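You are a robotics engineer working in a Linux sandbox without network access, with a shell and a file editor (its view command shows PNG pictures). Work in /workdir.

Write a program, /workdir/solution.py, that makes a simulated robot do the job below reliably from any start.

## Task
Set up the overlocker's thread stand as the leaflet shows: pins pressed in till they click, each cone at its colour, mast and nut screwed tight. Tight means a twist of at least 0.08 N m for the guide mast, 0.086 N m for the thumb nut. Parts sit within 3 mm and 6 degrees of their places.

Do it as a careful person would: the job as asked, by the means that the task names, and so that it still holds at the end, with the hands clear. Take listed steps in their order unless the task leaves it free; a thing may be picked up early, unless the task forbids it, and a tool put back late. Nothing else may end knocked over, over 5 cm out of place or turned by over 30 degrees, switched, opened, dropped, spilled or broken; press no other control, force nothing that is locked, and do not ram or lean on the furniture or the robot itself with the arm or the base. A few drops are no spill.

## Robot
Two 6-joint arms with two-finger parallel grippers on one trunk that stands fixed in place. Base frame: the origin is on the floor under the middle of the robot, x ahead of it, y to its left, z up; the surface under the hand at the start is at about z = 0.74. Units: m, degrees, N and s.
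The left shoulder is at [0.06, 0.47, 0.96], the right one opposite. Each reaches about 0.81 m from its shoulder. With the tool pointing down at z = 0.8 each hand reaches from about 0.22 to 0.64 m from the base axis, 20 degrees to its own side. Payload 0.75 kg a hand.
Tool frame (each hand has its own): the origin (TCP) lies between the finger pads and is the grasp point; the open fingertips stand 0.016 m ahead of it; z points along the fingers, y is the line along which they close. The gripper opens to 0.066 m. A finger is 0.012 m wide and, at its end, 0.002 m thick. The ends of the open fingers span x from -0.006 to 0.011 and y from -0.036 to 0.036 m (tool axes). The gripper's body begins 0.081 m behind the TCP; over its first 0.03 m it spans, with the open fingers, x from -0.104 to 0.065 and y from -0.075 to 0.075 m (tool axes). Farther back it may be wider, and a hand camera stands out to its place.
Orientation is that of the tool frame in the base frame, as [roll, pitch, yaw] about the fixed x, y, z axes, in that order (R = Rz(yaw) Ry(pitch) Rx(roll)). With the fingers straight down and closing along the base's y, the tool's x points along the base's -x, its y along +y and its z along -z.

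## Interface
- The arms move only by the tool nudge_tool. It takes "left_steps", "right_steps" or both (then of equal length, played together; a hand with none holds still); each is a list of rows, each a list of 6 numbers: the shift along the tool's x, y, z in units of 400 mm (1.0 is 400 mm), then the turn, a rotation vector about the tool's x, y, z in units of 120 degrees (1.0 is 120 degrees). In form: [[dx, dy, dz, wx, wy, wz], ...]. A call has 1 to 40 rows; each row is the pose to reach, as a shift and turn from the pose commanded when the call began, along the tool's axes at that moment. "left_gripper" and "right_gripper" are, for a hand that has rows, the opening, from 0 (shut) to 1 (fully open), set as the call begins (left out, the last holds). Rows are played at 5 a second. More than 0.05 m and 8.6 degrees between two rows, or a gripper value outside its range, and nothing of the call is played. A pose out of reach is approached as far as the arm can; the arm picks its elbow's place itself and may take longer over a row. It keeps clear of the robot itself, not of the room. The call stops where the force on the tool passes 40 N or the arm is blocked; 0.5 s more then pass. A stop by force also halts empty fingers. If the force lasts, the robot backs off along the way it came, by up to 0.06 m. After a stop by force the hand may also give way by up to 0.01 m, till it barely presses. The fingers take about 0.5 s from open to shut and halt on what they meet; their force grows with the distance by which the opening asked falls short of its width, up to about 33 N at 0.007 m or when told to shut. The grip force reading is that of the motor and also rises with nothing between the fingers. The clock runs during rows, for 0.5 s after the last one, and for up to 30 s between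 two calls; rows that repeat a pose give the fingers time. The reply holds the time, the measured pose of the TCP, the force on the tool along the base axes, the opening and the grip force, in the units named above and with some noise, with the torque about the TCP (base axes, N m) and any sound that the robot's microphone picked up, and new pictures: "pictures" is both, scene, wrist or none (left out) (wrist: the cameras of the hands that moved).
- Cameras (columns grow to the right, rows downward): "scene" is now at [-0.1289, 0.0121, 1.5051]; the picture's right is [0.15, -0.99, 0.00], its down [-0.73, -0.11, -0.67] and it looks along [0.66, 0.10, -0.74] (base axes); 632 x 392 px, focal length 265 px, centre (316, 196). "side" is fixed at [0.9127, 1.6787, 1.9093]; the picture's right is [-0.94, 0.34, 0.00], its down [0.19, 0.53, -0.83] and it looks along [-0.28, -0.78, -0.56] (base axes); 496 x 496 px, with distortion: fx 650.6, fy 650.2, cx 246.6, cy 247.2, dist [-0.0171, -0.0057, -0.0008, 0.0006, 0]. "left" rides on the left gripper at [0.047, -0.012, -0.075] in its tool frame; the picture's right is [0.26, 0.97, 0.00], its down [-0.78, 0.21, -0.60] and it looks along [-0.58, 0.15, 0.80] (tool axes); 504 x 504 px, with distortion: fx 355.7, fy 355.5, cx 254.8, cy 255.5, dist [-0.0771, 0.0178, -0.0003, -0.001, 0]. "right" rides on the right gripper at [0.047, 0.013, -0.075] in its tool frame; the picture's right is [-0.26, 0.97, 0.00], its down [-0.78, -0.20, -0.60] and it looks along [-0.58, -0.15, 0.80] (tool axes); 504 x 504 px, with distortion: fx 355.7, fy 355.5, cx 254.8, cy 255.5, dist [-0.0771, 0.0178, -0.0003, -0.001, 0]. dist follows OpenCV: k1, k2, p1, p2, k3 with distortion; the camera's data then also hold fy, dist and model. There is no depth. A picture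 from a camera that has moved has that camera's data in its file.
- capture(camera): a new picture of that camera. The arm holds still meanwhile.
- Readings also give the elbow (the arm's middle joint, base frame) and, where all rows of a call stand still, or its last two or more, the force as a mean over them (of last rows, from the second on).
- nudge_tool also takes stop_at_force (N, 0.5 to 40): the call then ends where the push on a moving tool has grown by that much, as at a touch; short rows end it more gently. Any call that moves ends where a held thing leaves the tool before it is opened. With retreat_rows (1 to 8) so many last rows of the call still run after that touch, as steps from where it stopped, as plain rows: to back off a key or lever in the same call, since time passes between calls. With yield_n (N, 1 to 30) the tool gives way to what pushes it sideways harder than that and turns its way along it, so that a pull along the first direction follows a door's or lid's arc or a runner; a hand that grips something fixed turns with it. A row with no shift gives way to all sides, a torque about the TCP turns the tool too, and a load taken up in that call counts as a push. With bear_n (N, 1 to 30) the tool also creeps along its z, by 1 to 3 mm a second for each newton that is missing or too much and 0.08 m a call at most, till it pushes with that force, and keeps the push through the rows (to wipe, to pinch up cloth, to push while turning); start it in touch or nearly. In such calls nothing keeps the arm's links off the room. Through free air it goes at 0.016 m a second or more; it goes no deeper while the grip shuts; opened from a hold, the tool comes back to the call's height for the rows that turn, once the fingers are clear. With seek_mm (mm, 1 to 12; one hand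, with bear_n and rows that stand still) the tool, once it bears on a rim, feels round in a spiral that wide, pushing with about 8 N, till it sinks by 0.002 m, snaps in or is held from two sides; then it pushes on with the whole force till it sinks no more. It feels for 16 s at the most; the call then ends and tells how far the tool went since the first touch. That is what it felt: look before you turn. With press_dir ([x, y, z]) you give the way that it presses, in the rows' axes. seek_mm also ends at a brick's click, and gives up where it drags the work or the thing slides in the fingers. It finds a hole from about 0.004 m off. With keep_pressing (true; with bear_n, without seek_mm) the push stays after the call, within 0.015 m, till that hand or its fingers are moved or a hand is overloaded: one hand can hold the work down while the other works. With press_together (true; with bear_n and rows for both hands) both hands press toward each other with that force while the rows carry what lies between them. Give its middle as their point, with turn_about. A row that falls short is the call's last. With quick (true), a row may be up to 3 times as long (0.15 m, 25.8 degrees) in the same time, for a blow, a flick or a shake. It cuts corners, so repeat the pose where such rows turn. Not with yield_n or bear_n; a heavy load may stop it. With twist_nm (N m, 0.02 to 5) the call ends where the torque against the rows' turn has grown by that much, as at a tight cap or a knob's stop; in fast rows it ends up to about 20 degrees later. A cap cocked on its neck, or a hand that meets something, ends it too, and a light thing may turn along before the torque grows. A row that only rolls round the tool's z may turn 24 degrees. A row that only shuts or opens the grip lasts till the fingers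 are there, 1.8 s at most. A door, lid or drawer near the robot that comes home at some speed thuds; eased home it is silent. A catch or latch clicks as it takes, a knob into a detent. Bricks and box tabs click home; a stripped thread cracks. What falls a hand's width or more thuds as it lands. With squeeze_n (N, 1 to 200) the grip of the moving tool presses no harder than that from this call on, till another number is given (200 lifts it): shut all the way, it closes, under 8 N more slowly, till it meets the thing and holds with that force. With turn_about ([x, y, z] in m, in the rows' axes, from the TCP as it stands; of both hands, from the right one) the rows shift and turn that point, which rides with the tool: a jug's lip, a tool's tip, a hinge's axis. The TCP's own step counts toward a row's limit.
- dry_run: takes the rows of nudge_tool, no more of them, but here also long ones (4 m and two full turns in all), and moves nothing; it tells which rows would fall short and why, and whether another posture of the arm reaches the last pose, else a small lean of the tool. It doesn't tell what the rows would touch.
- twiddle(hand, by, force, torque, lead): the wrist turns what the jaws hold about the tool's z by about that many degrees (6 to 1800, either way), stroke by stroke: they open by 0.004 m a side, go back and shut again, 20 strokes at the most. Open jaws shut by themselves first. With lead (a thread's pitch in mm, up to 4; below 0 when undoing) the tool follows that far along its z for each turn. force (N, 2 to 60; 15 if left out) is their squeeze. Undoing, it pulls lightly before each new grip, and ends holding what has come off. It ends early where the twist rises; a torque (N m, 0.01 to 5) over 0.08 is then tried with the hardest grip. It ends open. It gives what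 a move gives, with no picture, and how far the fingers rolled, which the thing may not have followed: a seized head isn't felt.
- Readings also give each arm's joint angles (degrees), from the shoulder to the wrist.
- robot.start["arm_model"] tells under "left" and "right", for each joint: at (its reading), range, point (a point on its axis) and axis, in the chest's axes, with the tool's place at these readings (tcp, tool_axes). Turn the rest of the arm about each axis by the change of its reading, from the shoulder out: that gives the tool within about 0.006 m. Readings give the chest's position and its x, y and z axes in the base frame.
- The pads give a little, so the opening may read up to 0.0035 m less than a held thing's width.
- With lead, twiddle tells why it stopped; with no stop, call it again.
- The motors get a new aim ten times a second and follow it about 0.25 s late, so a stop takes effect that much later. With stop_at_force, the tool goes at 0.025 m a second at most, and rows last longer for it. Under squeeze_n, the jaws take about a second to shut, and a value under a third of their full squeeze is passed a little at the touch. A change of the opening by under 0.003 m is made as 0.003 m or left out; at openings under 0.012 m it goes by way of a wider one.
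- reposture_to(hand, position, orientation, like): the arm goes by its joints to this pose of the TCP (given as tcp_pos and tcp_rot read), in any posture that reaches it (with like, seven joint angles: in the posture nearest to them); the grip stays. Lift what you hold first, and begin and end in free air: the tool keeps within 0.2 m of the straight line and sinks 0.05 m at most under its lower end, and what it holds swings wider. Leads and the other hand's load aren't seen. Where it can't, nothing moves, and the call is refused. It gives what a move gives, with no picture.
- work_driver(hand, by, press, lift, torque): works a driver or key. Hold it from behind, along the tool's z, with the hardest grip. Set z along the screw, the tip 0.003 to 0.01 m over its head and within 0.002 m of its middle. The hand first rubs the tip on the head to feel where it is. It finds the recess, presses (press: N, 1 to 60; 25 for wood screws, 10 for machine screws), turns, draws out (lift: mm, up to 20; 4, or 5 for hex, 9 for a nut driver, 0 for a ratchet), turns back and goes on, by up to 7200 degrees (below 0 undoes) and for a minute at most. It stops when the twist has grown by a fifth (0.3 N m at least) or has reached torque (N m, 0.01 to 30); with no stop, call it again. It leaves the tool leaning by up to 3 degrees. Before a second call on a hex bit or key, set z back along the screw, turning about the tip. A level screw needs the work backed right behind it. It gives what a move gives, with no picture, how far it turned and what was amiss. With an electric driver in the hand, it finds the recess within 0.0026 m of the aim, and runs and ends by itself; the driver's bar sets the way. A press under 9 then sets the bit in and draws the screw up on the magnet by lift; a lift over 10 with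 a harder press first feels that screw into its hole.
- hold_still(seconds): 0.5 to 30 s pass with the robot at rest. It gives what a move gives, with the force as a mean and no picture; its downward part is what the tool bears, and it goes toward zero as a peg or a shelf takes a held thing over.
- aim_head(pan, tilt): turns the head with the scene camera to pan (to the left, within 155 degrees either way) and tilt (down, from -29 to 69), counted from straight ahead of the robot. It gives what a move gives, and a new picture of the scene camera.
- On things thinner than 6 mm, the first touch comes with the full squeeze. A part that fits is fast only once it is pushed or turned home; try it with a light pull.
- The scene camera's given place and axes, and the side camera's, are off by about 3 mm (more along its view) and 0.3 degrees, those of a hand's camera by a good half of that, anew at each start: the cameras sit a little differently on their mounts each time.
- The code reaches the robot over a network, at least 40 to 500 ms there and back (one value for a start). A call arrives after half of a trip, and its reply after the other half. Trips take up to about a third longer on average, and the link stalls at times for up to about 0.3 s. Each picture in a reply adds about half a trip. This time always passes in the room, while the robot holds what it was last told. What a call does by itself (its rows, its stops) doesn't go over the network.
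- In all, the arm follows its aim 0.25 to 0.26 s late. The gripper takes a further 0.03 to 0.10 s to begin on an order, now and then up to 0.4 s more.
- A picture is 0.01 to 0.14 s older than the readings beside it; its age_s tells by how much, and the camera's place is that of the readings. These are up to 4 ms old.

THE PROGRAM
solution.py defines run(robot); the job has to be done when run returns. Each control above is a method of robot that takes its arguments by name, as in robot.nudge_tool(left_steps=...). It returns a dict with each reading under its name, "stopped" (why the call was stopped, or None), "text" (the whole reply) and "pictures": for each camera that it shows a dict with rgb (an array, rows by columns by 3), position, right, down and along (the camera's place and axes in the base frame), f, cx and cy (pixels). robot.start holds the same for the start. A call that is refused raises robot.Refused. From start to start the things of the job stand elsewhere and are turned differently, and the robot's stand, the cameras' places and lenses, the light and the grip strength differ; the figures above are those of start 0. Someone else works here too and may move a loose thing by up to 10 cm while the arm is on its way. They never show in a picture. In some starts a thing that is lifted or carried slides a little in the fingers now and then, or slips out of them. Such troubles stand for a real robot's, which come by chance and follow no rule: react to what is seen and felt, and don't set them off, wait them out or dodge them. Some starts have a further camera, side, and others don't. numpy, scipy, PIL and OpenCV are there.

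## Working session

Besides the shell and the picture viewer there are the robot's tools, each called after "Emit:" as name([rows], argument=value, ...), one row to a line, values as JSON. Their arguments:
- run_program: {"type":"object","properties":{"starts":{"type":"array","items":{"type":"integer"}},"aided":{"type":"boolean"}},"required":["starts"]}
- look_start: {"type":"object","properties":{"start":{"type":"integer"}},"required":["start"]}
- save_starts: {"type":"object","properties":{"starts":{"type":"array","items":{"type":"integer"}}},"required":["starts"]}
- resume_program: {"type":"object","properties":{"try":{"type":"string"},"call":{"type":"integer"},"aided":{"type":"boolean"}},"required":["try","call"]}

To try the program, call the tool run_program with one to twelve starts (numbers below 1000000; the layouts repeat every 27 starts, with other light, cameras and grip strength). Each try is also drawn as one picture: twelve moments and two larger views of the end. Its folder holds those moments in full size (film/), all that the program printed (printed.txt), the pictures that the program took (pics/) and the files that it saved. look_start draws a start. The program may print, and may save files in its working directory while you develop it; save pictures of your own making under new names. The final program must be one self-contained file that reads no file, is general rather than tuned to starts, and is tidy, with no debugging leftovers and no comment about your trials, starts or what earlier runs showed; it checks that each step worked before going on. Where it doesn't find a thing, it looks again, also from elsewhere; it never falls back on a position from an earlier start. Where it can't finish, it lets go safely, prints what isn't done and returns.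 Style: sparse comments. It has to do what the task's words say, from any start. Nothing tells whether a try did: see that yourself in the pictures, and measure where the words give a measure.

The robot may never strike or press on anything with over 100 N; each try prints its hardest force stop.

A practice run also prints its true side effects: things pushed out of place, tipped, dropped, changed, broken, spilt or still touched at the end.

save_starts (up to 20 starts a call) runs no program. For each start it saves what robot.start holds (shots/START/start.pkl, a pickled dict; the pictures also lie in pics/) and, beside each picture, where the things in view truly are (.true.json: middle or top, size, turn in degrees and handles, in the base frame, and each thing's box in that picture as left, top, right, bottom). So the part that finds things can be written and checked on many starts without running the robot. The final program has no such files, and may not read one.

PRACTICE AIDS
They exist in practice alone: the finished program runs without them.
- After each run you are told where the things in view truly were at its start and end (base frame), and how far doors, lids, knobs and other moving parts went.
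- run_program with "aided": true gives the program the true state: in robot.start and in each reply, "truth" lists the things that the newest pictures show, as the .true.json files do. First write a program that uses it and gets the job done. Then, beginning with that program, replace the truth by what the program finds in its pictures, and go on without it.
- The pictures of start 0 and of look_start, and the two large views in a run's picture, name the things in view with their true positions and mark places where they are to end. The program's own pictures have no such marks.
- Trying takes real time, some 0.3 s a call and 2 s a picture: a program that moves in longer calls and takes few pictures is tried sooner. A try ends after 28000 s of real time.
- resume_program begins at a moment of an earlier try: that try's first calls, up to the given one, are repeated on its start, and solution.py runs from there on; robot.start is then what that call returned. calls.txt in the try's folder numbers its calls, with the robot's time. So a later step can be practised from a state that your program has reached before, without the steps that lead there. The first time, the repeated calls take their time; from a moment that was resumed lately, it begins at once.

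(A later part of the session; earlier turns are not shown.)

```bash
cd /workdir && cat src/a_geom.py src/b_arm.py
```

```text
"""Sets up an overlocker's thread stand in the leaflet's order, with two arms and their hand cameras."""
from collections import Counter, namedtuple
from copy import copy
from functools import partial
from itertools import product

import cv2
import numpy as np
from scipy.spatial import ConvexHull
from scipy.spatial.transform import Rotation

TABLE = 0.74
UP = np.array([0.0, 0.0, 1.0])
RAD = np.pi / 180


class Trouble(Exception):
    """A step did not work."""


# ---------------------------------------------------------------- geometry

def rx(a):
    c, s = np.cos(a), np.sin(a)
    return np.array([[1, 0, 0], [0, c, -s], [0, s, c]])


def ry(a):
    c, s = np.cos(a), np.sin(a)
    return np.array([[c, 0, s], [0, 1, 0], [-s, 0, c]])


def rz(a):
    c, s = np.cos(a), np.sin(a)
    return np.array([[c, -s, 0], [s, c, 0], [0, 0, 1]])


def turn(w):
    return cv2.Rodrigues(np.asarray(w, float))[0]


def turn_of(R):
    return Rotation.from_matrix(R).as_rotvec()


def cross(a, b):
    a, b = np.asarray(a), np.asarray(b)
    return a[..., [1, 2, 0]] * b[..., [2, 0, 1]] - a[..., [2, 0, 1]] * b[..., [1, 2, 0]]


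def norm(v):
    return np.linalg.norm(v, axis=-1)


def unit(v):
    v = np.asarray(v, float)
    return v / (norm(v)[..., None] + 1e-12)


def first(option):
    return option[0]


def wrap(a):
    return (a + np.pi) % (2 * np.pi) - np.pi


class Pose:
    def __init__(self, p=(0, 0, 0), R=None):
        self.p = np.array(p, float)
        self.R = np.eye(3) if R is None else R

    def __matmul__(self, other):
        return Pose(self.p + self.R @ other.p, self.R @ other.R)

    def __call__(self, points):
        return np.asarray(points, float) @ self.R.T + self.p

    def inv(self):
        return Pose(-self.R.T @ self.p, self.R.T)

    def moved(self, shift, w=None):
        return Pose(self.p + shift, self.R if w is None else turn(w) @ self.R)

    def to(self, other):
        """Shift and turn, in the outer axes, that lead to the other pose."""
        return np.r_[other.p - self.p, turn_of(other.R @ self.R.T)]

    def toward(self, other, share):
        d = self.to(other) * share
        return self.moved(d[:3], d[3:])

    @property
    def axis(self):
        return self.R[:, 2]

    @property
    def yaw(self):
        return np.arctan2(self.R[1, 0], self.R[0, 0])

    @property
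    def lean(self):
        return np.arccos(np.clip(self.R[2, 2], -1, 1))


def placed(pose, balls):
    return np.c_[pose(balls[:, :3]), balls[:, 3]]


def flat(x, y, yaw=0.0, z=TABLE):
    return Pose((x, y, z), rz(yaw))


def tool_axes(heading, tilt, roll=0.0):
    """Fingers down, raised by tilt toward the heading; at roll 0 the camera is on the lower side."""
    return rz(heading) @ ry(-tilt) @ np.diag([-1.0, 1.0, -1.0]) @ rz(roll)


# ---------------------------------------------------------------- arms

UPPER_ARM = np.array([0.05955, 0.0, 0.3])
FOREARM = 0.3
WRIST = 0.2
FLANGE = np.array([[0.0, 0, 1], [0, 1, 0], [-1, 0, 0]])
JOINT_LOW = np.array([-120, -70, 24, -150, -95, -170]) * RAD
JOINT_HIGH = np.array([120, 68, 160, 150, 118, 170]) * RAD
OPEN = 0.066
PAD = np.array([0.004, 0.0, 0.0135])
# Corners of a finger, with y counted from its tip; then the hand's body as boxes.
FINGER = np.array([(x, y, z) for z, xs, ys in ((0.016, (-0.001, 0.009), (0, 0.002)), (-0.03, (-0.022, 0.02), (0.005, 0.02)),
                                               (-0.042, (-0.029, 0.028), (0.006, 0.026)), (-0.075, (-0.029, 0.028), (0.006, 0.03)))
                   for x in xs for y in ys])
BODY = np.array([[(-0.024, -0.075, -0.1), (0.024, 0.075, -0.072)], [(0.02, -0.028, -0.1), (0.066, 0.028, -0.066)],
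                 [(-0.116, -0.028, -0.14), (-0.02, 0.028, -0.092)], [(-0.04, -0.032, -0.23), (0.03, 0.032, -0.09)]])
STIFFNESS = np.array([170, 120, 330, 80, 110, 12])
# Each joint's sag and dead band: a fixed part, and a part per metre of the hand's lever.
SAG = np.array([[0, -0.25, 0.29, 0, 0, 0], [0, 3.34, 0.29, 5.6, 3.4, 0]]) * RAD
FRICTION = np.array([[0.1, 0.28, 0.42, 0.13, 0.23, 0.19], [0, 1.72, 0, 0, 0, 0]]) * RAD
# Calibration of an arm: joint offsets, then shift and turn of the camera, then of the arm's foot.
CAL_SPREAD = np.r_[np.array([0.5, 0.5, 0.6, 1.8, 1.8, 1.8]) * RAD,
                   [0.002] * 3, [0.2 * RAD] * 3, [0.002] * 3, [0.3 * RAD] * 3]


class Arm:
    """Kinematics of one arm. Joint angles are always as read; poses are true ones unless called read."""

    def __init__(self, name, start):
        self.name = name
        self.side = 1 if name == "left" else -1
        self.shoulder = np.array(start["arm_model"][name]["point"][1]) + start["chest position"]
        self.shoulder = self.shoulder.round(3)
        self.cal = np.zeros(18)
        self.read(start)
        self.aim = self.chain(self.q)[0]
        self.mount = self.aim.inv() @ camera_pose(start["pictures"][name])
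        self.bias, self.way, self.unsure = np.zeros((2, 6)), np.zeros(6), True
        self.held = self.hold = None
        self.wood = np.array([0.26, -0.36])

    def chain(self, q):
        """Nominal tool pose, and the joints' places and axes."""
        s = self.side
        R1 = rz(-s * q[0])
        R2 = R1 @ ry(q[1])
        R3 = R2 @ ry(q[2] - np.pi / 2)
        R4 = R3 @ rx(-s * q[3])
        R5 = R4 @ ry(q[4])
        R6 = R5 @ rx(-s * q[5])
        elbow = self.shoulder + R2 @ UPPER_ARM
        wrist = elbow + R3[:, 0] * FOREARM
        places = np.array([self.shoulder, self.shoulder, elbow, wrist, wrist, wrist])
        axes = np.array([-s * UP, R1[:, 1], R1[:, 1], -s * R3[:, 0], R4[:, 1], -s * R5[:, 0]])
        return Pose(wrist + R6[:, 0] * WRIST, R6 @ FLANGE), places, axes

    def jacobian(self, q, point):
        _, places, axes = self.chain(q)
        return np.hstack([cross(axes, point - places), axes]).T

    def foot(self):
        return Pose(self.shoulder + self.cal[12:15], turn(self.cal[15:])) @ Pose(-self.shoulder)

    def pose(self, q=None):
        return self.foot() @ self.chain((self.q if q is None else q) + self.cal[:6])[0]

    def lens(self):
        return self.mount.moved(self.cal[6:9], self.cal[9:12])

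    def camera(self, q=None):
        return self.pose(q) @ self.lens()

    def camera_jacobian(self, q):
        tool = self.pose(q)
        p = tool(self.lens().p)
        J = np.zeros((6, 18))
        J[:, :6] = self.jacobian(q + self.cal[:6], p)
        J[:3, 6:9] = J[3:, 9:12] = tool.R
        J[:3, 12:15] = J[3:, 15:] = np.eye(3)
        J[:3, 15:] = cross(np.eye(3), p - self.shoulder).T
        return J

    def solve(self, pose, near=None):
        """Joint angles that put the tool at the pose, or None."""
        pose = self.foot().inv() @ pose
        d = pose.p - pose.axis * WRIST - self.shoulder
        heading, out, far, upper = np.arctan2(d[1], d[0]), np.hypot(d[0], d[1]), norm(d), norm(UPPER_ARM)
        c = (upper ** 2 + far ** 2 - FOREARM ** 2) / (2 * upper * far)
        if c >= 1:
            return None
        q1 = np.pi / 2 - np.arctan2(d[2], out) - np.arccos(c) - np.arctan2(UPPER_ARM[0], UPPER_ARM[2])
        elbow = ry(q1) @ UPPER_ARM
        dip = np.arctan2(elbow[2] - d[2], out - elbow[0])
        M = (rz(heading) @ ry(dip)).T @ pose.R @ FLANGE.T
        q3, q4, q5 = np.arctan2(M[1, 0], -M[2, 0]), np.arccos(np.clip(M[0, 0], -1, 1)), np.arctan2(M[0, 1], M[0, 2])
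        s = self.side
        q = np.array([-s * heading, q1, dip + np.pi / 2 - q1, -s * q3, q4, -s * q5]) - self.cal[:6]
        if near is not None:
            q[[3, 5]] = near[[3, 5]] + wrap(q[[3, 5]] - near[[3, 5]])
        return q if (q > JOINT_LOW).all() and (q < JOINT_HIGH).all() else None

    def read(self, reply):
        """Takes in a reply; the rounded joint angles are sharpened with the tool's pose."""
        n = self.name
        q = np.delete(reply[n + "_joint angles"], 2) * RAD
        told = Pose(reply[n + "_tcp_pos"], Rotation.from_euler("xyz", reply[n + "_tcp_rot"], degrees=True).as_matrix())
        weight = np.r_[[3.5] * 3, [0.8] * 3]
        J = self.jacobian(q, told.p) * weight[:, None]
        self.q = q + np.linalg.solve(J.T @ J + np.eye(6), J.T @ (self.chain(q)[0].to(told) * weight))
        self.opening = reply[n + "_opening"]
        self.force = np.array(reply[n + "_contact_force"])

    def heading(self, point):
        return np.arctan2(point[1] - self.shoulder[1], point[0] - self.shoulder[0])

    def aimed(self, point, heading, tilt, distance, roll=0.0, above=0.0):
        """Tool pose from which the camera sees the point at that distance, just clear of the fingertips."""
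        R = tool_axes(heading, tilt, roll)
        sight = unit(np.array([0.0, 0.0, 0.016]) - self.mount.p + [0.03 + above, self.mount.p[1] * 0.6, 0])
        return Pose(point - R @ (self.mount.p + sight * distance), R)

    def line(self, goal, step=0.02, q=None):
        """Joint angles along a straight line to the goal, or None."""
        q = self.q if q is None else q
        start = self.pose(q)
        d = start.to(goal)
        n = int(max(norm(d[:3]) / step, norm(d[3:]) / (5 * RAD))) + 1
        path = []
        for k in range(1, n + 1):
            nxt = self.solve(start.toward(goal, k / n), q)
            if nxt is None or np.abs(nxt - q).max() > 25 * RAD:
                return None
            path.append(q := nxt)
        return path

    def sweep(self, goal, q=None, step=0.035):
        """Joint angles along a straight line in joint space, easing in and out."""
        q = self.q if q is None else q
        places = np.array([self.chain(q + (goal - q) * k / 4)[0].p for k in range(5)])
        n = int(max(norm(np.diff(places, axis=0)).sum() / step, np.abs(goal - q).max() / (6.5 * RAD))) + 1
        if n > 2:
            share = np.cumsum(np.r_[0.5, np.ones(n - 1), 0.5]) / n
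        else:
            share = np.arange(1, n + 1) / n
        return [q + (goal - q) * s for s in share]

    def lag(self, q, way):
        """How far the joints rest from their command, having last moved the given way."""
        load = -self.jacobian(q, self.chain(q)[0]([0, 0, -0.1]))[2]
        sag = SAG[0] + SAG[1] * load + self.bias[0]
        return sag - way * (FRICTION[0] + FRICTION[1] * np.abs(load) + self.bias[1])

    def give(self, q, force):
        """How far the joints must be led for the tool to push with this force."""
        return force @ self.jacobian(q, self.chain(q)[0].p)[:3] / STIFFNESS

    def lead(self, path):
        """Commands for a path, and which joints it moves."""
        steps = np.diff(np.vstack([self.q, path]), axis=0)
        moved = np.abs(steps).sum(0) > 0.04 * RAD
        commands = []
        for q, step in zip(path, steps):
            self.way = np.where(moved & (np.abs(step) > 1e-5), np.sign(step), self.way)
            commands.append(q - self.lag(q, self.way))
        return commands, moved

    def learn(self, goal, moved):
        """Corrects the lag by where the joints came to rest."""
        miss = np.clip(self.q - goal, -1.5 * RAD, 1.5 * RAD) * moved
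        self.bias[0] += miss * (1 if self.unsure else 0.4)
        self.bias[1] = np.clip(self.bias[1] - (0 if self.unsure else 0.1) * miss * self.way, -0.1 * RAD, 0.4 * RAD)
        self.unsure = False

    def lose_aim(self):
        """After a stop the robot takes the measured pose for the commanded one."""
        self.aim, self.unsure = self.chain(self.q)[0], True
        self.bias[0] = 0

    def rows(self, commands):
        """Rows for nudge_tool, with steps put in where two commands lie too far apart."""
        poses, last = [], self.aim
        for q in commands:
            pose = self.chain(q)[0]
            d = last.to(pose)
            n = int(max(norm(d[:3]) / 0.049, norm(d[3:]) / (8.4 * RAD))) + 1
            poses += [last.toward(pose, k / n) for k in range(1, n + 1)]
            last = pose
        return poses

    def steps(self, poses):
        rows = [self.aim.inv() @ pose for pose in poses]
        return [np.r_[r.p / 0.4, turn_of(r.R) / (120 * RAD)].tolist() for r in rows]


def camera_pose(picture):
    u, _, v = np.linalg.svd(np.array([picture["right"], picture["down"], picture["along"]]).T)
    return Pose(picture["position"], u @ v)
```

```bash
cd /workdir && cat src/c_view.py src/d_parts.py
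```

```text
# ---------------------------------------------------------------- pictures

class View:
    """A picture, with the pose of its camera worked out from the arm's current calibration."""

    def __init__(self, picture, arm=None):
        self.rgb = picture["rgb"]
        self.K = np.array([[picture["f"], 0, picture["cx"]], [0, picture.get("fy", picture["f"]), picture["cy"]], [0, 0, 1]])
        self.dist = np.array(picture.get("dist", np.zeros(5)), float)
        self.arm = arm
        self.pose = camera_pose(picture)
        self.maps = {}
        if arm:
            self.q, self.opening = arm.q.copy(), arm.opening
            self.update()

    def update(self):
        self.pose = self.arm.camera(self.q)

    def project(self, points):
        c = (np.asarray(points, float) - self.pose.p) @ self.pose.R
        xy = np.clip(c[..., :2] / np.maximum(c[..., 2:], 1e-3), -1.5, 1.5)
        x, y = xy[..., 0], xy[..., 1]
        r2 = x * x + y * y
        k1, k2, p1, p2, k3 = self.dist
        g = 1 + r2 * (k1 + r2 * (k2 + r2 * k3))
        u = x * g + 2 * p1 * x * y + p2 * (r2 + 2 * x * x)
        v = y * g + p1 * (r2 + 2 * y * y) + 2 * p2 * x * y
        return np.stack([self.K[0, 0] * u + self.K[0, 2], self.K[1, 1] * v + self.K[1, 2]], -1)

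    def rays(self, pixels):
        pixels = np.asarray(pixels, float)
        xy = cv2.undistortPoints(pixels.reshape(-1, 1, 2), self.K, self.dist).reshape(pixels.shape)
        return unit(np.concatenate([xy, np.ones_like(xy[..., :1])], -1) @ self.pose.R.T)

    def on_level(self, pixels, z):
        d = self.rays(pixels)
        return self.pose.p + d * ((z - self.pose.p[2]) / np.minimum(d[..., 2], -1e-3))[..., None]

    def map(self, kind):
        if kind not in self.maps:
            self.maps[kind] = np.ascontiguousarray(MAPS[kind](self), np.float32)
        return self.maps[kind]

    def without(self, points, margin):
        """A copy in which all is left out that lies behind the points' outline."""
        view, free = copy(self), self.map("free").copy()
        outline = cv2.convexHull(self.project(points).astype(np.int32))
        cv2.polylines(cv2.fillConvexPoly(free, outline, 0), [outline], True, 0, int(2 * margin * self.K[0, 0] / norm(points[0] - self.pose.p)) + 1)
        view.maps = {"free": free}
        return view

    def sample(self, kind, pixels):
        grid = pixels.reshape(-1, 2).astype(np.float32)
        n = len(grid)
        grid = np.resize(grid, (n // 1024 + 1, 1024, 2))
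        image = self.map(kind)
        out = cv2.remap(image, grid, None, cv2.INTER_LINEAR, borderValue=0)
        return out.reshape(grid.shape[0] * 1024, -1)[:n].reshape(pixels.shape[:-1] + image.shape[2:])


def free_map(view):
    """1 where the picture is not covered by the hand's own fingers."""
    free = np.ones(view.rgb.shape[:2], np.uint8)
    tool = view.arm.pose(view.q)
    for side in (1, -1):
        outline = view.project(tool((FINGER[:12] + [0, view.opening / 2, 0]) * [1, side, 1]))
        border, foot = len(free) * (0.5 + 0.6 * side), view.project(tool([0.02, side * (view.opening / 2 + 0.005), -0.06]))
        outline = np.vstack([outline, foot, [border, outline[8:, 1].min()], [border, 2 * len(free)]])
        cv2.fillConvexPoly(free, cv2.convexHull(outline.round().astype(np.int32)), 0)
    return cv2.erode(free, np.ones((7, 7), np.uint8), borderValue=0)


def table_tones(view):
    pixels = view.project(GRID[35:120:3, 45:-45:3] + UP * TABLE)
    return view.sample("log", pixels)[view.sample("free", pixels) > 0.9]


def tint_of(tones):
    return tones[..., [0, 2]] - tones[..., 1:2]


def tone_map(view):
    """Redness, blueness and brightness of each pixel against the table's wood."""
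    tones = table_tones(view)
    wood = tones[norm(tint_of(tones) - view.arm.wood) < 0.07, 1]
    level = np.median(wood) if len(wood) > 20 else 4.9
    return np.dstack([tint_of(view.map("log")) - view.arm.wood, view.map("log")[..., 1] - level])


def colour_map(name):
    low, high = np.array(TONES[name], np.float32).T
    return lambda view: np.clip(np.minimum(view.map("tone") - low, high - view.map("tone")).min(2) * 15 + 0.5, 0, 1)


def grain_map(view):
    """The direction of edges as a doubled angle, longer the clearer the edge."""
    dx, dy = (cv2.Sobel(view.map("log"), cv2.CV_32F, *d, scale=0.125) for d in ((1, 0), (0, 1)))
    xx, xy, yy = (dx * dx).sum(2), (dx * dy).sum(2), (dy * dy).sum(2)
    return np.dstack([xx - yy, 2 * xy]) * (view.map("free") / (xx + yy + 0.005))[..., None]


TONES = {
    "yellow": ((-0.3, 0.28), (-5, -0.6), (-1.2, 1)), "green": ((-3, -0.6), (-1, 0.05), (-1.8, 1)),
    "red": ((0.62, 3), (-0.1, 1), (-3, 0.3)), "blue": ((-2, -0.3), (0.58, 2), (-2, 0.5)),
    "nut": ((0.16, 0.6), (-1, 0.03), (-0.7, 0.6)), "holder": ((-0.32, 0.02), (0.08, 0.45), (-3, -0.3)),
    "plastic": ((-0.38, -0.12), (0.17, 0.48), (0.05, 2)), "wood": ((-0.07, 0.08), (-0.14, 0.1), (-0.8, 0.8)),
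}
MAPS = {
    "free": free_map,
    "rgb": lambda v: cv2.GaussianBlur(v.rgb.astype(np.float32), (0, 0), 0.6),
    "log": lambda v: np.log(v.map("rgb") + 4),
    "white": lambda v: cv2.GaussianBlur(255 * (v.rgb.min(2) / 200) ** 1.6, (0, 0), 0.6),
    "tone": tone_map,
    "grain": lambda v: cv2.GaussianBlur(grain_map(v), (0, 0), 0.8),
    "busy": lambda v: norm(v.map("grain")) > 0.5,
    **{name: colour_map(name) for name in TONES},
}
CELL = 0.004
GRID = np.stack(np.meshgrid(np.arange(0.14, 0.84, CELL), np.arange(-0.68, 0.68, CELL), 0, indexing="ij"), -1)[:, :, 0]


def segment(a, b, n):
    """Points and tangents of an edge. Seen from the camera, the thing lies to the tangent's left."""
    a, b = np.array(a, float), np.array(b, float)
    return np.hstack([a + ((np.arange(n) + 0.5) / n)[:, None] * (b - a), np.tile(unit(b - a), (n, 1))])


def circle(centre, radius, n, way=1):
    a = (np.arange(n) + 0.5) * 2 * np.pi / n
    out = np.c_[np.cos(a), np.sin(a), np.zeros(n)]
    return np.hstack([centre + radius * out, way * cross(UP, out)])


def find_edges(view, kind, pose, edges, reach):
    """Looks across each edge of a model for the step in the map: pixels, inward normals, strengths."""
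    points = pose(edges[:, :3])
    u = view.project(points)
    t = unit(view.project(points + edges[:, 3:] @ pose.R.T * 1e-4) - u)
    n = np.c_[t[:, 1], -t[:, 0]]
    s = np.arange(-reach - 1, reach + 1.1, 0.5)
    line = u[:, None] + s[:, None] * n[:, None]
    level = sum(view.sample(kind, line + k * t[:, None]) for k in (-1, 0, 1)) / 3
    free = view.sample("free", line) > 0.99
    step, s = level[:, 4:] - level[:, :-4], s[2:-2]
    step = (norm(step) if step.ndim == 3 else step) * (free[:, 4:] & free[:, :-4])
    peak = (step[:, 1:-1] >= step[:, :-2]) & (step[:, 1:-1] > step[:, 2:]) & (step[:, :-2] * step[:, 2:] != 0)
    k = np.argmax(peak * step[:, 1:-1] * np.exp(-0.8 * (s[1:-1] / reach) ** 2), 1) + 1
    i = np.arange(len(k))
    a, b, c = step[i, k - 1], step[i, k], step[i, k + 1]
    offset = s[k] + 0.5 * np.clip(0.5 * (a - c) / np.minimum(a - 2 * b + c, -1e-6), -1, 1)
    ground = level[i, k + 2]
    ground = (norm(ground) if ground.ndim == 2 else np.abs(ground)) + 15
    return u + n * offset[:, None], n, np.maximum(b, 0) * peak[i, k - 1] / ground, free[:, len(s) // 2 + 2]


def search(model, views, pose, changes):
    """The pose, changed by the one of the given shifts and turns under which the model's edges show best."""
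    score, count = 0, 1
    for view in views:
        edges = model(pose.inv()(view.pose.p))[1]
        edges = edges[::len(edges) // 100 + 1]
        points = pose(edges[:, :3])
        t = unit(view.project(points + edges[:, 3:] @ pose.R.T * 1e-4) - view.project(points))
        across = np.c_[t[:, 1] ** 2 - t[:, 0] ** 2, -2 * t[:, 0] * t[:, 1]]
        pixels = view.project(points + changes[:, None, :3] + cross(changes[:, None, 3:], points - pose.p))
        score = score + (view.sample("grain", pixels) * across).sum((1, 2))
        count += view.sample("free", pixels).sum(1).max()
    best = changes[np.argmax(score)]
    return pose.moved(best[:3], best[3:]), np.max(score) / count


def lattice(*spans):
    """All combinations of changes; a span is (direction of six numbers, reach, step)."""
    steps = [np.arange(-int(reach / step), int(reach / step) + 1) * step for _, reach, step in spans]
    return np.stack(np.meshgrid(*steps), -1).reshape(-1, len(spans)) @ np.array([s[0] for s in spans], float)


class Fit:
    """Fits a thing's pose to the edges in some views. Spread is the prior's, in shift and turn."""

    def __init__(self, model, views, pose, spread, reaches=(8, 4, 2.5), faint=0.06):
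        prior, spread = pose, np.maximum(spread, 1e-6)
        for reach in reaches:
            found = []
            for view in views:
                kind, edges = model(pose.inv()(view.pose.p))
                pixels, normals, strength, shown = find_edges(view, kind, pose, edges, reach)
                found.append((view, edges[shown, :3], pixels[shown], normals[shown], strength[shown]))
            trust = np.concatenate([np.clip(f[4] / faint - 1, 0, 1) for f in found])
            for scale in (reach / 2, reach / 3, reach / 4, reach / 5):
                miss, J = self.misses(found, pose)
                scale = max(scale, 0.6)
                w = trust / (1 + (miss / scale) ** 2) ** 2
                self.info = J.T @ (J * w[:, None])
                pull = (2 * scale / spread) ** 2
                d = np.linalg.solve(self.info + np.diag(pull), pull * pose.to(prior) - J.T @ (w * miss))
                pose = pose.moved(d[:3], d[3:])
        miss = self.misses(found, pose)[0]
        good = (np.abs(miss) < 1) & (trust > 0.3)
        self.pose, self.count, self.share = pose, int(good.sum()), good.sum() / max(len(good), 1)
        self.rms = np.sqrt((miss[good] ** 2).sum() / max(self.count, 1))
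        self.doubt = np.sqrt(np.diag(np.linalg.inv(self.info + np.diag(1 / spread ** 2))))

    @staticmethod
    def misses(found, pose):
        misses, rows = [], []
        for view, local, pixels, normals, _ in found:
            points = pose(local)
            u = view.project(points[None] + np.vstack([np.zeros(3), np.eye(3) * 1e-5])[:, None])
            along = (u * normals).sum(-1)
            slope = (along[1:] - along[0]).T / 1e-5
            misses.append(along[0] - (pixels * normals).sum(-1))
            rows.append(np.hstack([slope, cross(points - pose.p, slope)]))
        return np.concatenate(misses), np.vstack(rows)


# ---------------------------------------------------------------- the parts, each with its origin under its middle

COLOURS = ("yellow", "green", "red", "blue")
BASE_TOP = 0.018
HOLES = np.array([[x, -0.016, BASE_TOP] for x in (-0.108, -0.036, 0.036, 0.108)])
STUD = np.array([0.0, 0.042, BASE_TOP])


def base_edges(inner):
    z = BASE_TOP
    edges = [segment((0.15, -0.06, z), (0.15, 0.06, z), 24), segment((0.15, 0.06, z), (-0.15, 0.06, z), 56),
             segment((-0.15, 0.06, z), (-0.15, -0.06, z), 24)]
    for a, b in np.r_[-0.15, np.c_[HOLES[:, 0] - 0.016, HOLES[:, 0] + 0.016].ravel(), 0.15].reshape(-1, 2):
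        edges.append(segment((a + 0.002, -0.06, z), (b - 0.002, -0.06, z), 7))
    for hole in HOLES if inner else ():
        a, b = hole[0] - 0.016, hole[0] + 0.016
        edges += [circle(hole, 0.0043, 14, -1), segment((a, -0.059, z), (a, -0.049, z), 4),
                  segment((a + 0.001, -0.048, z), (b - 0.001, -0.048, z), 8), segment((b, -0.049, z), (b, -0.059, z), 4)]
    return np.vstack(edges)


BASE_RIM, BASE_EDGES = base_edges(False), base_edges(True)


def base_rim(eye):
    return "white", BASE_RIM


def base_model(eye):
    return "white", BASE_EDGES


BAR = -0.058
GUIDE_TOP = 0.012
GUIDE_CORNERS = [(0.007, -0.011), (0.007, BAR + 0.008), (0.125, BAR + 0.008), (0.125, BAR - 0.008)]
GUIDE_CORNERS += [(-x, y) for x, y in GUIDE_CORNERS[::-1]]
HUB = circle(UP * GUIDE_TOP, 0.012, 24)
GUIDE_EDGES = np.vstack([segment((*b, GUIDE_TOP), (*a, GUIDE_TOP), int(norm(np.subtract(a, b)) / 0.005) + 2)
                         for a, b in zip(GUIDE_CORNERS, GUIDE_CORNERS[1:])]
                        + [HUB[HUB[:, 1] > -0.009], circle(UP * GUIDE_TOP, 0.0033, 12, -1)])

SEATS = {
    "mast": [Pose(STUD)],
    "pin": [Pose(hole - UP * 0.014) for hole in HOLES],
    "holder": [Pose(hole) for hole in HOLES],
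    "cone": [Pose(hole + UP * 0.0035) for hole in HOLES],
    "guide": [Pose(STUD + UP * 0.2)],
    "nut": [Pose(STUD + UP * (0.2 + GUIDE_TOP))],
}

# The round parts: height and radius along the side, and the rims that show.
PROFILES = {
    "pin": [(0, 0.0025), (0.0017, 0.004), (0.0888, 0.004), (0.09, 0.0028)],
    "mast": [(0, 0.011), (0.036, 0.011), (0.036, 0.0062), (0.195, 0.0062), (0.195, 0.0105), (0.2, 0.0105), (0.2, 0.0028), (0.224, 0.0028)],
    "holder": [(0, 0.028), (0.003, 0.028), (0.003, 0.0205), (0.032, 0.018), (0.034, 0.015)],
    "cone": [(0, 0.027), (0.007, 0.0293), (0.095, 0.0205), (0.098, 0.0152), (0.105, 0.0152)],
    "nut": [(0, 0.012), (0.004, 0.012), (0.004, 0.015), (0.018, 0.015), (0.018, 0.013), (0.02, 0.013)],
}
RIMS = {
    "pin": [(0.0017, 0.004), (0.0892, 0.0036)],
    "mast": [(0, 0.011), (0.036, 0.011), (0.195, 0.0105), (0.2, 0.0105), (0.2235, 0.0024)],
    "holder": [(0, 0.028), (0.003, 0.028), (0.034, 0.0044)],
    "cone": [(0.007, 0.0293), (0.095, 0.0205), (0.098, 0.0152), (0.105, 0.0152), (0.105, 0.0122)],
    "nut": [(0, 0.012), (0.004, 0.015), (0.018, 0.015), (0.02, 0.013)],
}


def outline(kind, eye):
    """The edges of a round part that show from the eye."""
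    profile = np.array(PROFILES[kind])
    edges = [circle(UP * z, r, int(10 + r * 800)) for z, r in RIMS[kind]]
    for (z0, r0), (z1, r1) in zip(profile, profile[1:]):
        if z1 - z0 > 0.01:
            c = (r0 + (r1 - r0) * (eye[2] - z0) / (z1 - z0)) / (np.hypot(eye[0], eye[1]) + 1e-6)
            for side in (1, -1) if abs(c) < 1 else ():
                out = rz(np.arctan2(eye[1], eye[0]) + side * np.arccos(c))[:, 0]
                edges.append(segment(out * r0 + UP * z0, out * r1 + UP * z1, int(4 + (z1 - z0) / 0.006)))
    edges = np.vstack(edges)
    ray = edges[:, None, :3] + unit(eye - edges[:, :3])[:, None] * np.geomspace(0.0007, 0.15, 30)[:, None]
    inside = norm(ray[..., :2]) < np.interp(ray[..., 2], *profile.T, left=0, right=0) - 0.0002
    return edges[~inside.any(1)]


# Until the nut clamps it, the guide hangs on the mast with its bar a little down.
DROOP = Pose(UP * 0.0008, rx(6.3 * RAD))


def mast_model(eye):
    edges = outline("mast", eye)
    return "rgb", edges[edges[:, 2] > 0.1]


def stud_model(eye):
    edges, hub = outline("mast", eye), HUB[HUB[:, 1] > -0.009]
    return "rgb", np.vstack([edges[edges[:, 2] > 0.2145], np.c_[DROOP(hub[:, :3]) + UP * 0.2, hub[:, 3:]]])


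def balls_of(kind):
    """Balls (place, radius) that fill a part."""
    if kind == "base":
        return np.array([(x, y, 0.009, 0.01) for x in np.linspace(-0.142, 0.142, 21) for y in np.linspace(-0.052, 0.052, 9)]
                        + [(*STUD[:2], 0.028, 0.004)])
    if kind == "guide":
        return np.array([(x, BAR, 0.006, 0.009) for x in np.linspace(-0.118, 0.118, 21)]
                        + [(0, y, 0.006, 0.009) for y in np.linspace(-0.048, 0.004, 6)])
    z, r = np.array(PROFILES[kind]).T
    if r.max() < 0.012:
        heights = np.linspace(0.004, z[-1] - 0.002, int(z[-1] / 0.006))
        return np.c_[heights[:, None] * UP, np.interp(heights, z, r)]
    rings = [circle(UP * h, np.interp(h - 0.003, z, r) - 0.003, 12)[:, :3] for h in np.linspace(0.004, z[-1] - 0.003, int(z[-1] / 0.012) + 2)]
    return np.c_[np.vstack(rings), np.full(12 * len(rings), 0.004)]


BALLS = {kind: balls_of(kind) for kind in ("base", "guide", *PROFILES)}


class Part:
    def __init__(self, kind, pose, colour=None):
        self.kind, self.pose, self.colour = kind, pose, colour
        self.seat = self.slot = None
        self.fast = False

    def __str__(self):
        return f"{self.colour} {self.kind}" if self.colour else self.kind

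    def balls(self, pose=None):
        return placed(pose or self.pose, BALLS[self.kind])

    def model(self, eye):
        if self.kind in ("base", "guide"):
            return "white", BASE_EDGES if self.kind == "base" else GUIDE_EDGES
        return "rgb", outline(self.kind, eye)

    def above(self, height):
        """The model with only its edges above a height."""
        def model(eye):
            kind, edges = self.model(eye)
            return kind, edges[edges[:, 2] >= height]
        return model
```

```bash
cd /workdir && cat src/e_find.py src/f_plan.py
```

```text
# ---------------------------------------------------------------- finding

X, Y, Z, ROLL, PITCH, YAW = np.eye(6)
ON_TABLE = np.array([0.01, 0.01, 0.001, 0.003, 0.003, 0.1])
RACK_FLOOR, RACK_TOP = 0.006, 0.028


def level_map(views, kind, height):
    """A map's mean over the views on a level above the table, and how many views show each cell."""
    total = count = 0
    for view in views:
        pixels = view.project(GRID + UP * (TABLE + height))
        free = view.sample("free", pixels) * np.minimum(1, 0.6 / norm(GRID + UP * TABLE - view.pose.p)) ** 2
        total, count = total + view.sample(kind, pixels) * free, count + free
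    return (total / (count + 0.3)).astype(np.float32), count


def peaks(score, n, apart):
    score, found = score.copy(), []
    for _ in range(n):
        i = np.unravel_index(np.argmax(score), score.shape)
        found.append((score[i], GRID[i]))
        score[norm(GRID - GRID[i]) < apart] = -np.inf
    return found


def match(level, inside, around, reach, yaws=(0,)):
    """How well each cell is the origin of a shape that is set off from its surroundings, and the yaw of that."""
    cells = np.stack(np.meshgrid(*[np.arange(-int(reach / CELL), int(reach / CELL) + 1) * CELL] * 2, 0, indexing="ij"), -1)[:, :, 0]
    scores = []
    for yaw in yaws:
        x, y, _ = np.moveaxis(cells @ rz(yaw), -1, 0)
        a, b = inside(x, y), around(x, y)
        scores.append(cv2.filter2D(level, -1, (a / a.sum() - b / b.sum()).astype(np.float32), borderType=cv2.BORDER_CONSTANT))
    return np.max(scores, 0), np.array(yaws)[np.argmax(scores, 0)]


def cell_of(point):
    return tuple(np.clip(np.round((np.array(point) - GRID[0, 0])[..., :2] / CELL).astype(int), 0, np.array(GRID.shape[:2]) - 1).T)


def shown(view, points):
    return view.sample("free", view.project(points)) > 0.9


def hidden(eye, points, balls):
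    """Which of the points the balls hide from the eye."""
    ways, to = unit(points - eye), balls[:, :3] - eye
    along = ways @ to.T
    off = (to ** 2).sum(1) - along ** 2
    return ((off < (balls[:, 3] + 0.002) ** 2) & (along > 0) & (along < norm(points - eye)[:, None] - 0.008)).any(1)


def share_of(views, colour, points):
    """How much of the points has the colour, over the views that show them."""
    seen = [view.sample(colour, view.project(points))[shown(view, points)] for view in views]
    return np.concatenate(seen).sum() / (sum(map(len, seen)) + 1e-6)


def fit_base_freely(view, guess):
    """The base's pose in all six directions, as an uncalibrated camera sees it."""
    spread = np.r_[[0.03] * 3, [0.06] * 3]
    rough = Fit(base_rim, [view], guess, spread, (20, 12, 8))
    return Fit(base_model, [view], rough.pose, spread, (8, 5, 3, 2.5))


def base_guesses(views):
    def out(x, y):
        return np.maximum(abs(x) - 0.15, abs(y) - 0.06)
    score, yaws = match(level_map(views, "plastic", BASE_TOP)[0], lambda x, y: out(x, y) < -0.005,
                        lambda x, y: abs(out(x, y) - 0.015) < 0.01, 0.19, np.arange(0, 180, 6) * RAD)
    return [flat(*p[:2], yaws[cell_of(p)] + half) for s, p in peaks(score, 2, 0.1) if s > 0.2 for half in (0, np.pi)]


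def sight_base(view, guess=None):
    """A good fit of the bare base in one view, or None."""
    for pose in [guess] if guess else base_guesses([view]):
        if shown(view, pose(BASE_EDGES[:, :3])).mean() > 0.5:
            fit = fit_base_freely(view, pose)
            labels = [share_of([view], c, fit.pose([hole - Y[:3] * 0.038])) for c, hole in zip(COLOURS, HOLES)]
            if fit.count > 110 and fit.share > 0.8 and sum(labels) > 1.5:
                return fit
    return None


def calibrate(arms, sightings, base):
    """Fits both arms' errors and the base's pose to sightings (view, base in the camera, information)."""
    prior = 1 / np.r_[CAL_SPREAD, CAL_SPREAD, 0.05, 0.05, 0.3] ** 2
    floor = np.diag(np.r_[[0.0002] * 3, [0.04 * RAD] * 3] ** 2)
    for round_ in range(8):
        H, g = np.diag(prior), -prior * np.r_[arms[0].cal, arms[1].cal, 0, 0, 0]
        for view, relative, info in sightings:
            view.update()
            seen = view.pose @ relative
            Jc = view.arm.camera_jacobian(view.q)
            Jc[:3] += cross(Jc[3:].T, seen.p - view.pose.p).T
            J = np.zeros((6, len(prior)))
            k = 18 * arms.index(view.arm)
            J[:, k:k + 18] = Jc
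            J[[0, 1, 5], [36, 37, 38]] = -1
            miss = seen.to(base)
            W = np.linalg.inv((0.3 ** 2 * np.linalg.inv(info + np.eye(6)) + floor) * max(1, norm(relative.p) / 0.5) ** 4)
            W /= 1 + (miss @ W @ miss / 24 if round_ > 2 else 0)
            H += J.T @ W @ J
            g += J.T @ W @ miss
        d = np.linalg.solve(H, g)
        arms[0].cal, arms[1].cal = arms[0].cal + d[:18], arms[1].cal + d[18:36]
        base = base.moved(np.r_[d[36:38], 0], UP * d[38])
    return base


def locate(part, views, reach, model=None):
    """Fits a part that stands on the table or in the rack, starting from where it was thought to be."""
    views = [view for view in views if shown(view, part.balls()[:, :3]).mean() > 0.25]
    if not views:
        return None
    views = sorted(views, key=lambda view: norm(view.pose.p - part.pose.p))[:5]
    step = max(reach / 12, norm(views[0].pose.p - part.pose.p) / 250)
    spread, pose = ON_TABLE, part.pose
    racked = part.kind in ("pin", "mast")
    model = model or (part.above(RACK_TOP - RACK_FLOOR + 0.002) if racked else part.model)
    pose = search(model, views, pose, lattice((X, reach, step), (Y, reach, step)))[0]
    if racked:
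        lean = step / PROFILES[part.kind][-1][0]
        pose = search(model, views, pose, lattice((ROLL + Y * 0.02, 6 * lean, lean), (PITCH - X * 0.02, 6 * lean, lean),
                                                  (X, 2 * step, step), (Y, 2 * step, step)))[0]
        spread = np.array([0.003, 0.003, 0.001, 0.04, 0.04, 0.1])
    if part.kind == "guide":
        pose = search(model, views, pose, lattice((X, 2 * step, step), (Y, 2 * step, step), (Z, 0.014, 0.0035), (YAW, 0.06, 0.02)))[0]
        spread = np.array([0.01, 0.01, 0.01, 0.15, 0.1, 0.1])
    return Fit(model, views, pose, spread, (6, 4, 2.5) if part.kind == "guide" else (3, 2.5))


def rod_map(views, radius, heights):
    """Where an upright rod's two sides show."""
    total = count = 0
    cells = GRID.astype(np.float32)
    for view in views:
        side = unit(cross(cells - view.pose.p, UP)) * radius
        for height in heights:
            points = cells + UP * (TABLE + height)
            pixels = view.project(points)
            t, wide = unit(view.project(points + UP * 0.002) - pixels), view.project(points + side) - pixels
            across = np.stack([t[..., 1] ** 2 - t[..., 0] ** 2, -2 * t[..., 0] * t[..., 1]], -1)
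            weight = view.sample("free", pixels) * np.minimum(1, 0.5 / norm(points - view.pose.p)) ** 2
            total = total + weight * np.minimum(*[(view.sample("grain", pixels + k * wide) * across).sum(-1) for k in (1, -1)])
            count = count + weight
    return total / (count + len(heights))


def candidates(views, kind, colour, n):
    """The likeliest places of a kind of part, as (score, pose)."""
    if kind == "guide":
        def out(x, y):
            return np.minimum(np.maximum(abs(x) - 0.125, abs(y - BAR) - 0.008), np.maximum(abs(x) - 0.008, abs(y + 0.02) - 0.032))
        score, yaws = match(level_map(views, "plastic", 0.018)[0], lambda x, y: out(x, y) < 0,
                            lambda x, y: abs(out(x, y) - 0.016) < 0.008, 0.17, np.arange(0, 360, 5) * RAD)
        return [(s, flat(*p[:2], yaws[cell_of(p)], TABLE + 0.006)) for s, p in peaks(score, n, 0.04)]
    if kind in ("pin", "mast"):
        score = rod_map(views, 0.004, (0.04, 0.06, 0.08)) if kind == "pin" else rod_map(views, 0.0062, (0.08, 0.13, 0.18))
        return [(s, flat(*p[:2], 0, TABLE + RACK_FLOOR)) for s, p in peaks(score, n, 0.024)]
    height, inner, outer = {"cone": (0.05, 0.022, 0.045), "holder": (0.012, 0.02, 0.04), "nut": (0.012, 0.012, 0.024)}[kind]
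    score, _ = match(level_map(views, colour or kind, height)[0], lambda x, y: np.hypot(x, y) < inner,
                     lambda x, y: abs(np.hypot(x, y) - outer) < 0.005, outer + 0.006)
    return [(s, flat(*p[:2])) for s, p in peaks(score, n, 2 * inner)]


# ---------------------------------------------------------------- planning

FINGER_PLANES = np.unique(ConvexHull(FINGER).equations.round(6), axis=0)
BODY_CORNERS = np.array([[box[i, 0], box[j, 1], box[k, 2]] for box in BODY for i, j, k in np.ndindex(2, 2, 2)])
HAND_BALLS = np.array([(0, y, -0.086, 0.03) for y in np.linspace(-0.06, 0.06, 5)] + [(0.04, 0, -0.083, 0.036)]
                      + [(x, 0, -0.116, 0.036) for x in (-0.09, -0.05)] + [(0, 0, z, 0.042) for z in (-0.13, -0.17, -0.21)])
FINGER_BALLS = np.array([(0.004, 0.002, 0.008, 0.009), (0.002, 0.006, -0.01, 0.016), (0, 0.014, -0.04, 0.03)])


FINGER_POINTS = np.vstack([FINGER[:-4] + (FINGER[4:] - FINGER[:-4]) * k for k in (0, 0.33, 0.67, 1)])
# The robot keeps its hands off its own platform, whose upper front edge runs along y through this x and z.
PLATFORM = np.array([0.18, 0.836])


def off_platform(arm, q, opening):
    points = np.vstack([BODY_CORNERS, *[(FINGER_POINTS + [0, opening / 2, 0]) * [1, side, 1] for side in (1, -1)]])
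    return (arm.chain(q)[0](points)[:, ::2] - PLATFORM).max(1).min()


def arm_balls(arm):
    tool, (_, _, elbow, wrist, _, _) = arm.pose(), arm.chain(arm.q)[1]
    fingers = [(FINGER_BALLS + [0, arm.opening / 2, 0, 0]) * [1, side, 1, 1] for side in (1, -1)]
    links = np.vstack([np.linspace(wrist, elbow, 8), np.linspace(elbow, arm.shoulder, 6)])
    return np.vstack([placed(tool, np.vstack([HAND_BALLS, *fingers])), np.c_[links, np.full(len(links), 0.05)]])


def strain(q):
    """The cost of a posture: near full stretch, a straight wrist and the joints' ends, the arm obeys badly."""
    margin = np.minimum(q - JOINT_LOW, JOINT_HIGH - q)[[0, 1, 3, 4, 5]]
    short = np.r_[(62 * RAD - q[2]) / (10 * RAD), (30 * RAD - q[4]) / (8 * RAD), (10 * RAD - margin) / (5 * RAD), q[2] / (8 * RAD) - 17]
    return (np.maximum(short, 0) ** 2).sum() + (q[3] / (60 * RAD)) ** 2 + (q[5] / (200 * RAD)) ** 2


class Space:
    """The room an arm has: balls to keep clear of, and balls that only its fingers may touch."""

    def __init__(self, arm, balls, touch=np.zeros((0, 4))):
        self.arm, self.balls = arm, np.vstack([balls, touch])
        self.firm = np.arange(len(self.balls)) < len(balls)

    def gap(self, q, opening, load=None):
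        """The least distance of the hand, the forearm or a load's balls from the table or anything on it."""
        tool = self.arm.pose(q)
        tips = tool.p[2] + (FINGER[:, ::2] @ tool.R[2, ::2]).min() - abs(tool.R[2, 1]) * (opening / 2 + 0.004)
        gaps = [self.apart(q, opening), tool(BODY_CORNERS)[:, 2].min() - TABLE, 3 * (tips - TABLE),
                3 * off_platform(self.arm, q, opening)]
        if load is not None:
            load = placed(tool, load[::len(load) // 40 + 1])
            near = self.balls[self.firm & (norm(self.balls[:, :3] - load[:, :3].mean(0)) < 0.18 + self.balls[:, 3])]
            gaps += [(norm(load[:, None, :3] - near[:, :3]) - load[:, 3:] - near[:, 3]).min(initial=1), (load[:, 2] - load[:, 3]).min() - TABLE]
        return min(gaps)

    def apart(self, q, opening):
        """The least distance of the hand or the forearm from the balls; the fingers' counts double."""
        tool, (elbow, wrist) = self.arm.pose(q), self.arm.chain(q)[1][2:4]
        points, radii = self.balls[:, :3], self.balls[:, 3]
        along = np.clip((points - wrist) @ (elbow - wrist) / FOREARM ** 2, 0, 1)
        gaps = [(norm(points - wrist - along[:, None] * (elbow - wrist)) - radii).min() - 0.042]
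        p = (points - tool.p) @ tool.R
        near = norm(p + Z[:3] * 0.08) < 0.23 + radii
        if near.any():
            p, r = p[near], radii[near]
            outside = np.maximum(np.abs(p[:, None] - BODY.mean(1)) - (BODY[:, 1] - BODY[:, 0]) / 2, 0)
            p[:, 1] = np.abs(p[:, 1]) - opening / 2
            finger = (p @ FINGER_PLANES[:, :3].T + FINGER_PLANES[:, 3]).max(1) - r
            gaps += [(norm(outside).min(1) - r).min(), 2 * finger[self.firm[near]].min(initial=1)]
        return min(gaps)

    def cost(self, poses, opening, near=None):
        """How awkward it is to take these poses one after another; infinite if it can't be done."""
        joints = []
        for pose in poses:
            joints.append(near := self.arm.solve(pose, near))
            if near is None:
                return np.inf
        gap = min(self.gap(q, opening) for q in joints)
        return max(map(strain, joints)) + (max(0.025 - gap, 0) / 0.008) ** 2 if gap > 0.004 else np.inf

    def route(self, goal, opening, load=None):
        """A joint path to the goal pose that keeps clear. With a load the hand keeps its tilt on the way."""
        arm, rng = self.arm, np.random.default_rng(0)
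        ends = [arm.q, arm.solve(goal)]
        if ends[1] is None or self.gap(ends[1], opening, load) < 0:
            raise Trouble("a place is out of reach")
        margins = [min(0.8 * g, g - 0.002) for g in (self.gap(q, opening, load) for q in ends)]

        def far(a, b):
            return np.abs(a - b) @ [0.4, 0.4, 0.3, 0.15, 0.15, 0.08]

        def leg(a, b):
            path = arm.sweep(b, a) if load is None else arm.line(arm.pose(b), 0.025, a)
            if path is None or far(path[-1], b) > 0.001:
                return None
            for q in rng.permutation([q for u, v in zip([a] + path, path) for q in ((u + v) / 2, v)]):
                need = min(0.03, *(margin + 0.08 * far(q, end) for margin, end in zip(margins, ends)))
                if q[2] > max(145 * RAD, ends[0][2], ends[1][2]) or self.gap(q, opening, load) < need:
                    return None
            return path

        def shortened(vias):
            for k in range(len(vias) - 1, 0, -1):
                if path := leg(vias[0], vias[k]):
                    return path + shortened(vias[k:])
            return []

        if path := leg(*ends):
            return path
        trees = [[ends[:1]], [ends[1:]]]
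        for k in range(3000):
            side = int(len(trees[0]) > len(trees[1])) if k % 3 else k % 2
            vias = trees[side][int(len(trees[side]) * rng.uniform() ** 2)]
            pose = arm.pose(vias[-1])
            back = unit((arm.shoulder - pose.p) * [1, 1, 0]) * 0.02 + UP * 0.04 - pose.axis * 0.02
            q = arm.solve(pose.moved((back + rng.normal(0, 0.04, 3)) * rng.uniform(0.4, 2), UP * rng.normal(0, min(k / 100, 0.5))))
            if q is not None and strain(q) < max(6, strain(vias[-1])) and leg(vias[-1], q):
                trees[side].append(vias + [q])
                for rest in sorted(trees[1 - side], key=lambda rest: far(rest[-1], q) + 0.1 * len(rest))[:3]:
                    chain = (vias + [q] + rest[::-1])[::1 - 2 * side]
                    if leg(q, rest[-1]) and (path := shortened(chain)) and far(path[-1], ends[1]) < 0.001:
                        return path
        raise Trouble("there is no clear way")

    def viewpoint(self, points, distance, opening, screens, other=None, pitch=45 * RAD):
        """A tool pose whose camera sees the points past the screens, if possible across the line from another eye."""
        arm, point, options = self.arm, points.mean(0), []
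        for heading in arm.heading(point) + np.arange(-90, 91, 15) * RAD:
            for tilt in np.arange(-15, 46, 10) * RAD:
                for far in (1, 1.3, 1.7):
                    pose = arm.aimed(point, heading, tilt, distance * far)
                    q = arm.solve(pose)
                    if q is not None:
                        sight = unit(point - pose(arm.mount.p))
                        cost = 0.3 * strain(q) + 3 * (far - 1) + ((np.arcsin(-sight[2]) - pitch) / (20 * RAD)) ** 2 + 0.5 * np.abs(q - arm.q).max()
                        options.append((cost + (0 if other is None else 8 * (sight @ unit(point - other)) ** 2), q, pose))
        best = np.inf, None
        for cost, q, pose in sorted(options, key=first):
            if cost < best[0] and self.gap(q, opening) > 0.03:
                cost += 12 * hidden(pose(arm.mount.p), points, screens).mean()
                best = min(best, (cost, pose), key=first)
        return best[1]


# For each kind: height of the grip, width there, opening before, squeeze, best tilt, lift off its place, way down to its seat.
Handling = namedtuple("Handling", "height width opening squeeze tilt lift drop")
HANDLING = {
    "mast": Handling(0.135, 0.0124, 0.036, 200, 45, 0.04, 0.014),
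    "pin": Handling(0.074, 0.008, 0.024, 200, 35, 0.04, 0.014),
    "holder": Handling(0.021, 0.038, 0.058, 15, 15, 0.03, 0.076),
    "cone": Handling(0.076, 0.045, 0.066, 14, 25, 0.03, 0.073),
    "guide": Handling(0.008, 0.014, 0.034, 200, 0, 0.04, 0.024),
    "nut": Handling(0.012, 0.03, 0.05, 200, 40, 0.03, 0.012),
}
HEADINGS = np.arange(-180, 180, 12) * RAD
APPROACH = 0.045


def grips(kind):
    """Ways to hold a part, as (cost, tool pose in the part's axes)."""
    how = HANDLING[kind]
    spots = [(UP * how.height, 0.0, 0)]
    if kind == "guide":
        spots = [((0, -0.035, how.height), h * RAD, 0) for h in (90, -90)]
        spots += [((x, BAR, how.height), h * RAD, 2) for x in (-0.021, 0.021) for h in (0, 180)]
    return [(extra + ((tilt - how.tilt) / 20) ** 2, Pose(point, tool_axes(heading, tilt * RAD)) @ Pose(-PAD))
            for point, heading, extra in spots for tilt in range(-35, 56, 5 if kind == "guide" else 10)]


def best_turn(space, kind, grip, pose, rise):
    """The cheapest tool pose for a grip on a part at the pose, which the hand also rises from."""
    best = np.inf, None
    for heading in (0,) if kind == "guide" else HEADINGS:
        tool = pose @ Pose(R=rz(heading)) @ grip
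        poses = [tool, tool.moved(-tool.axis * APPROACH), tool.moved(UP * rise)]
        best = min(best, (space.cost(poses, HANDLING[kind].opening), tool), key=first)
    return best
```

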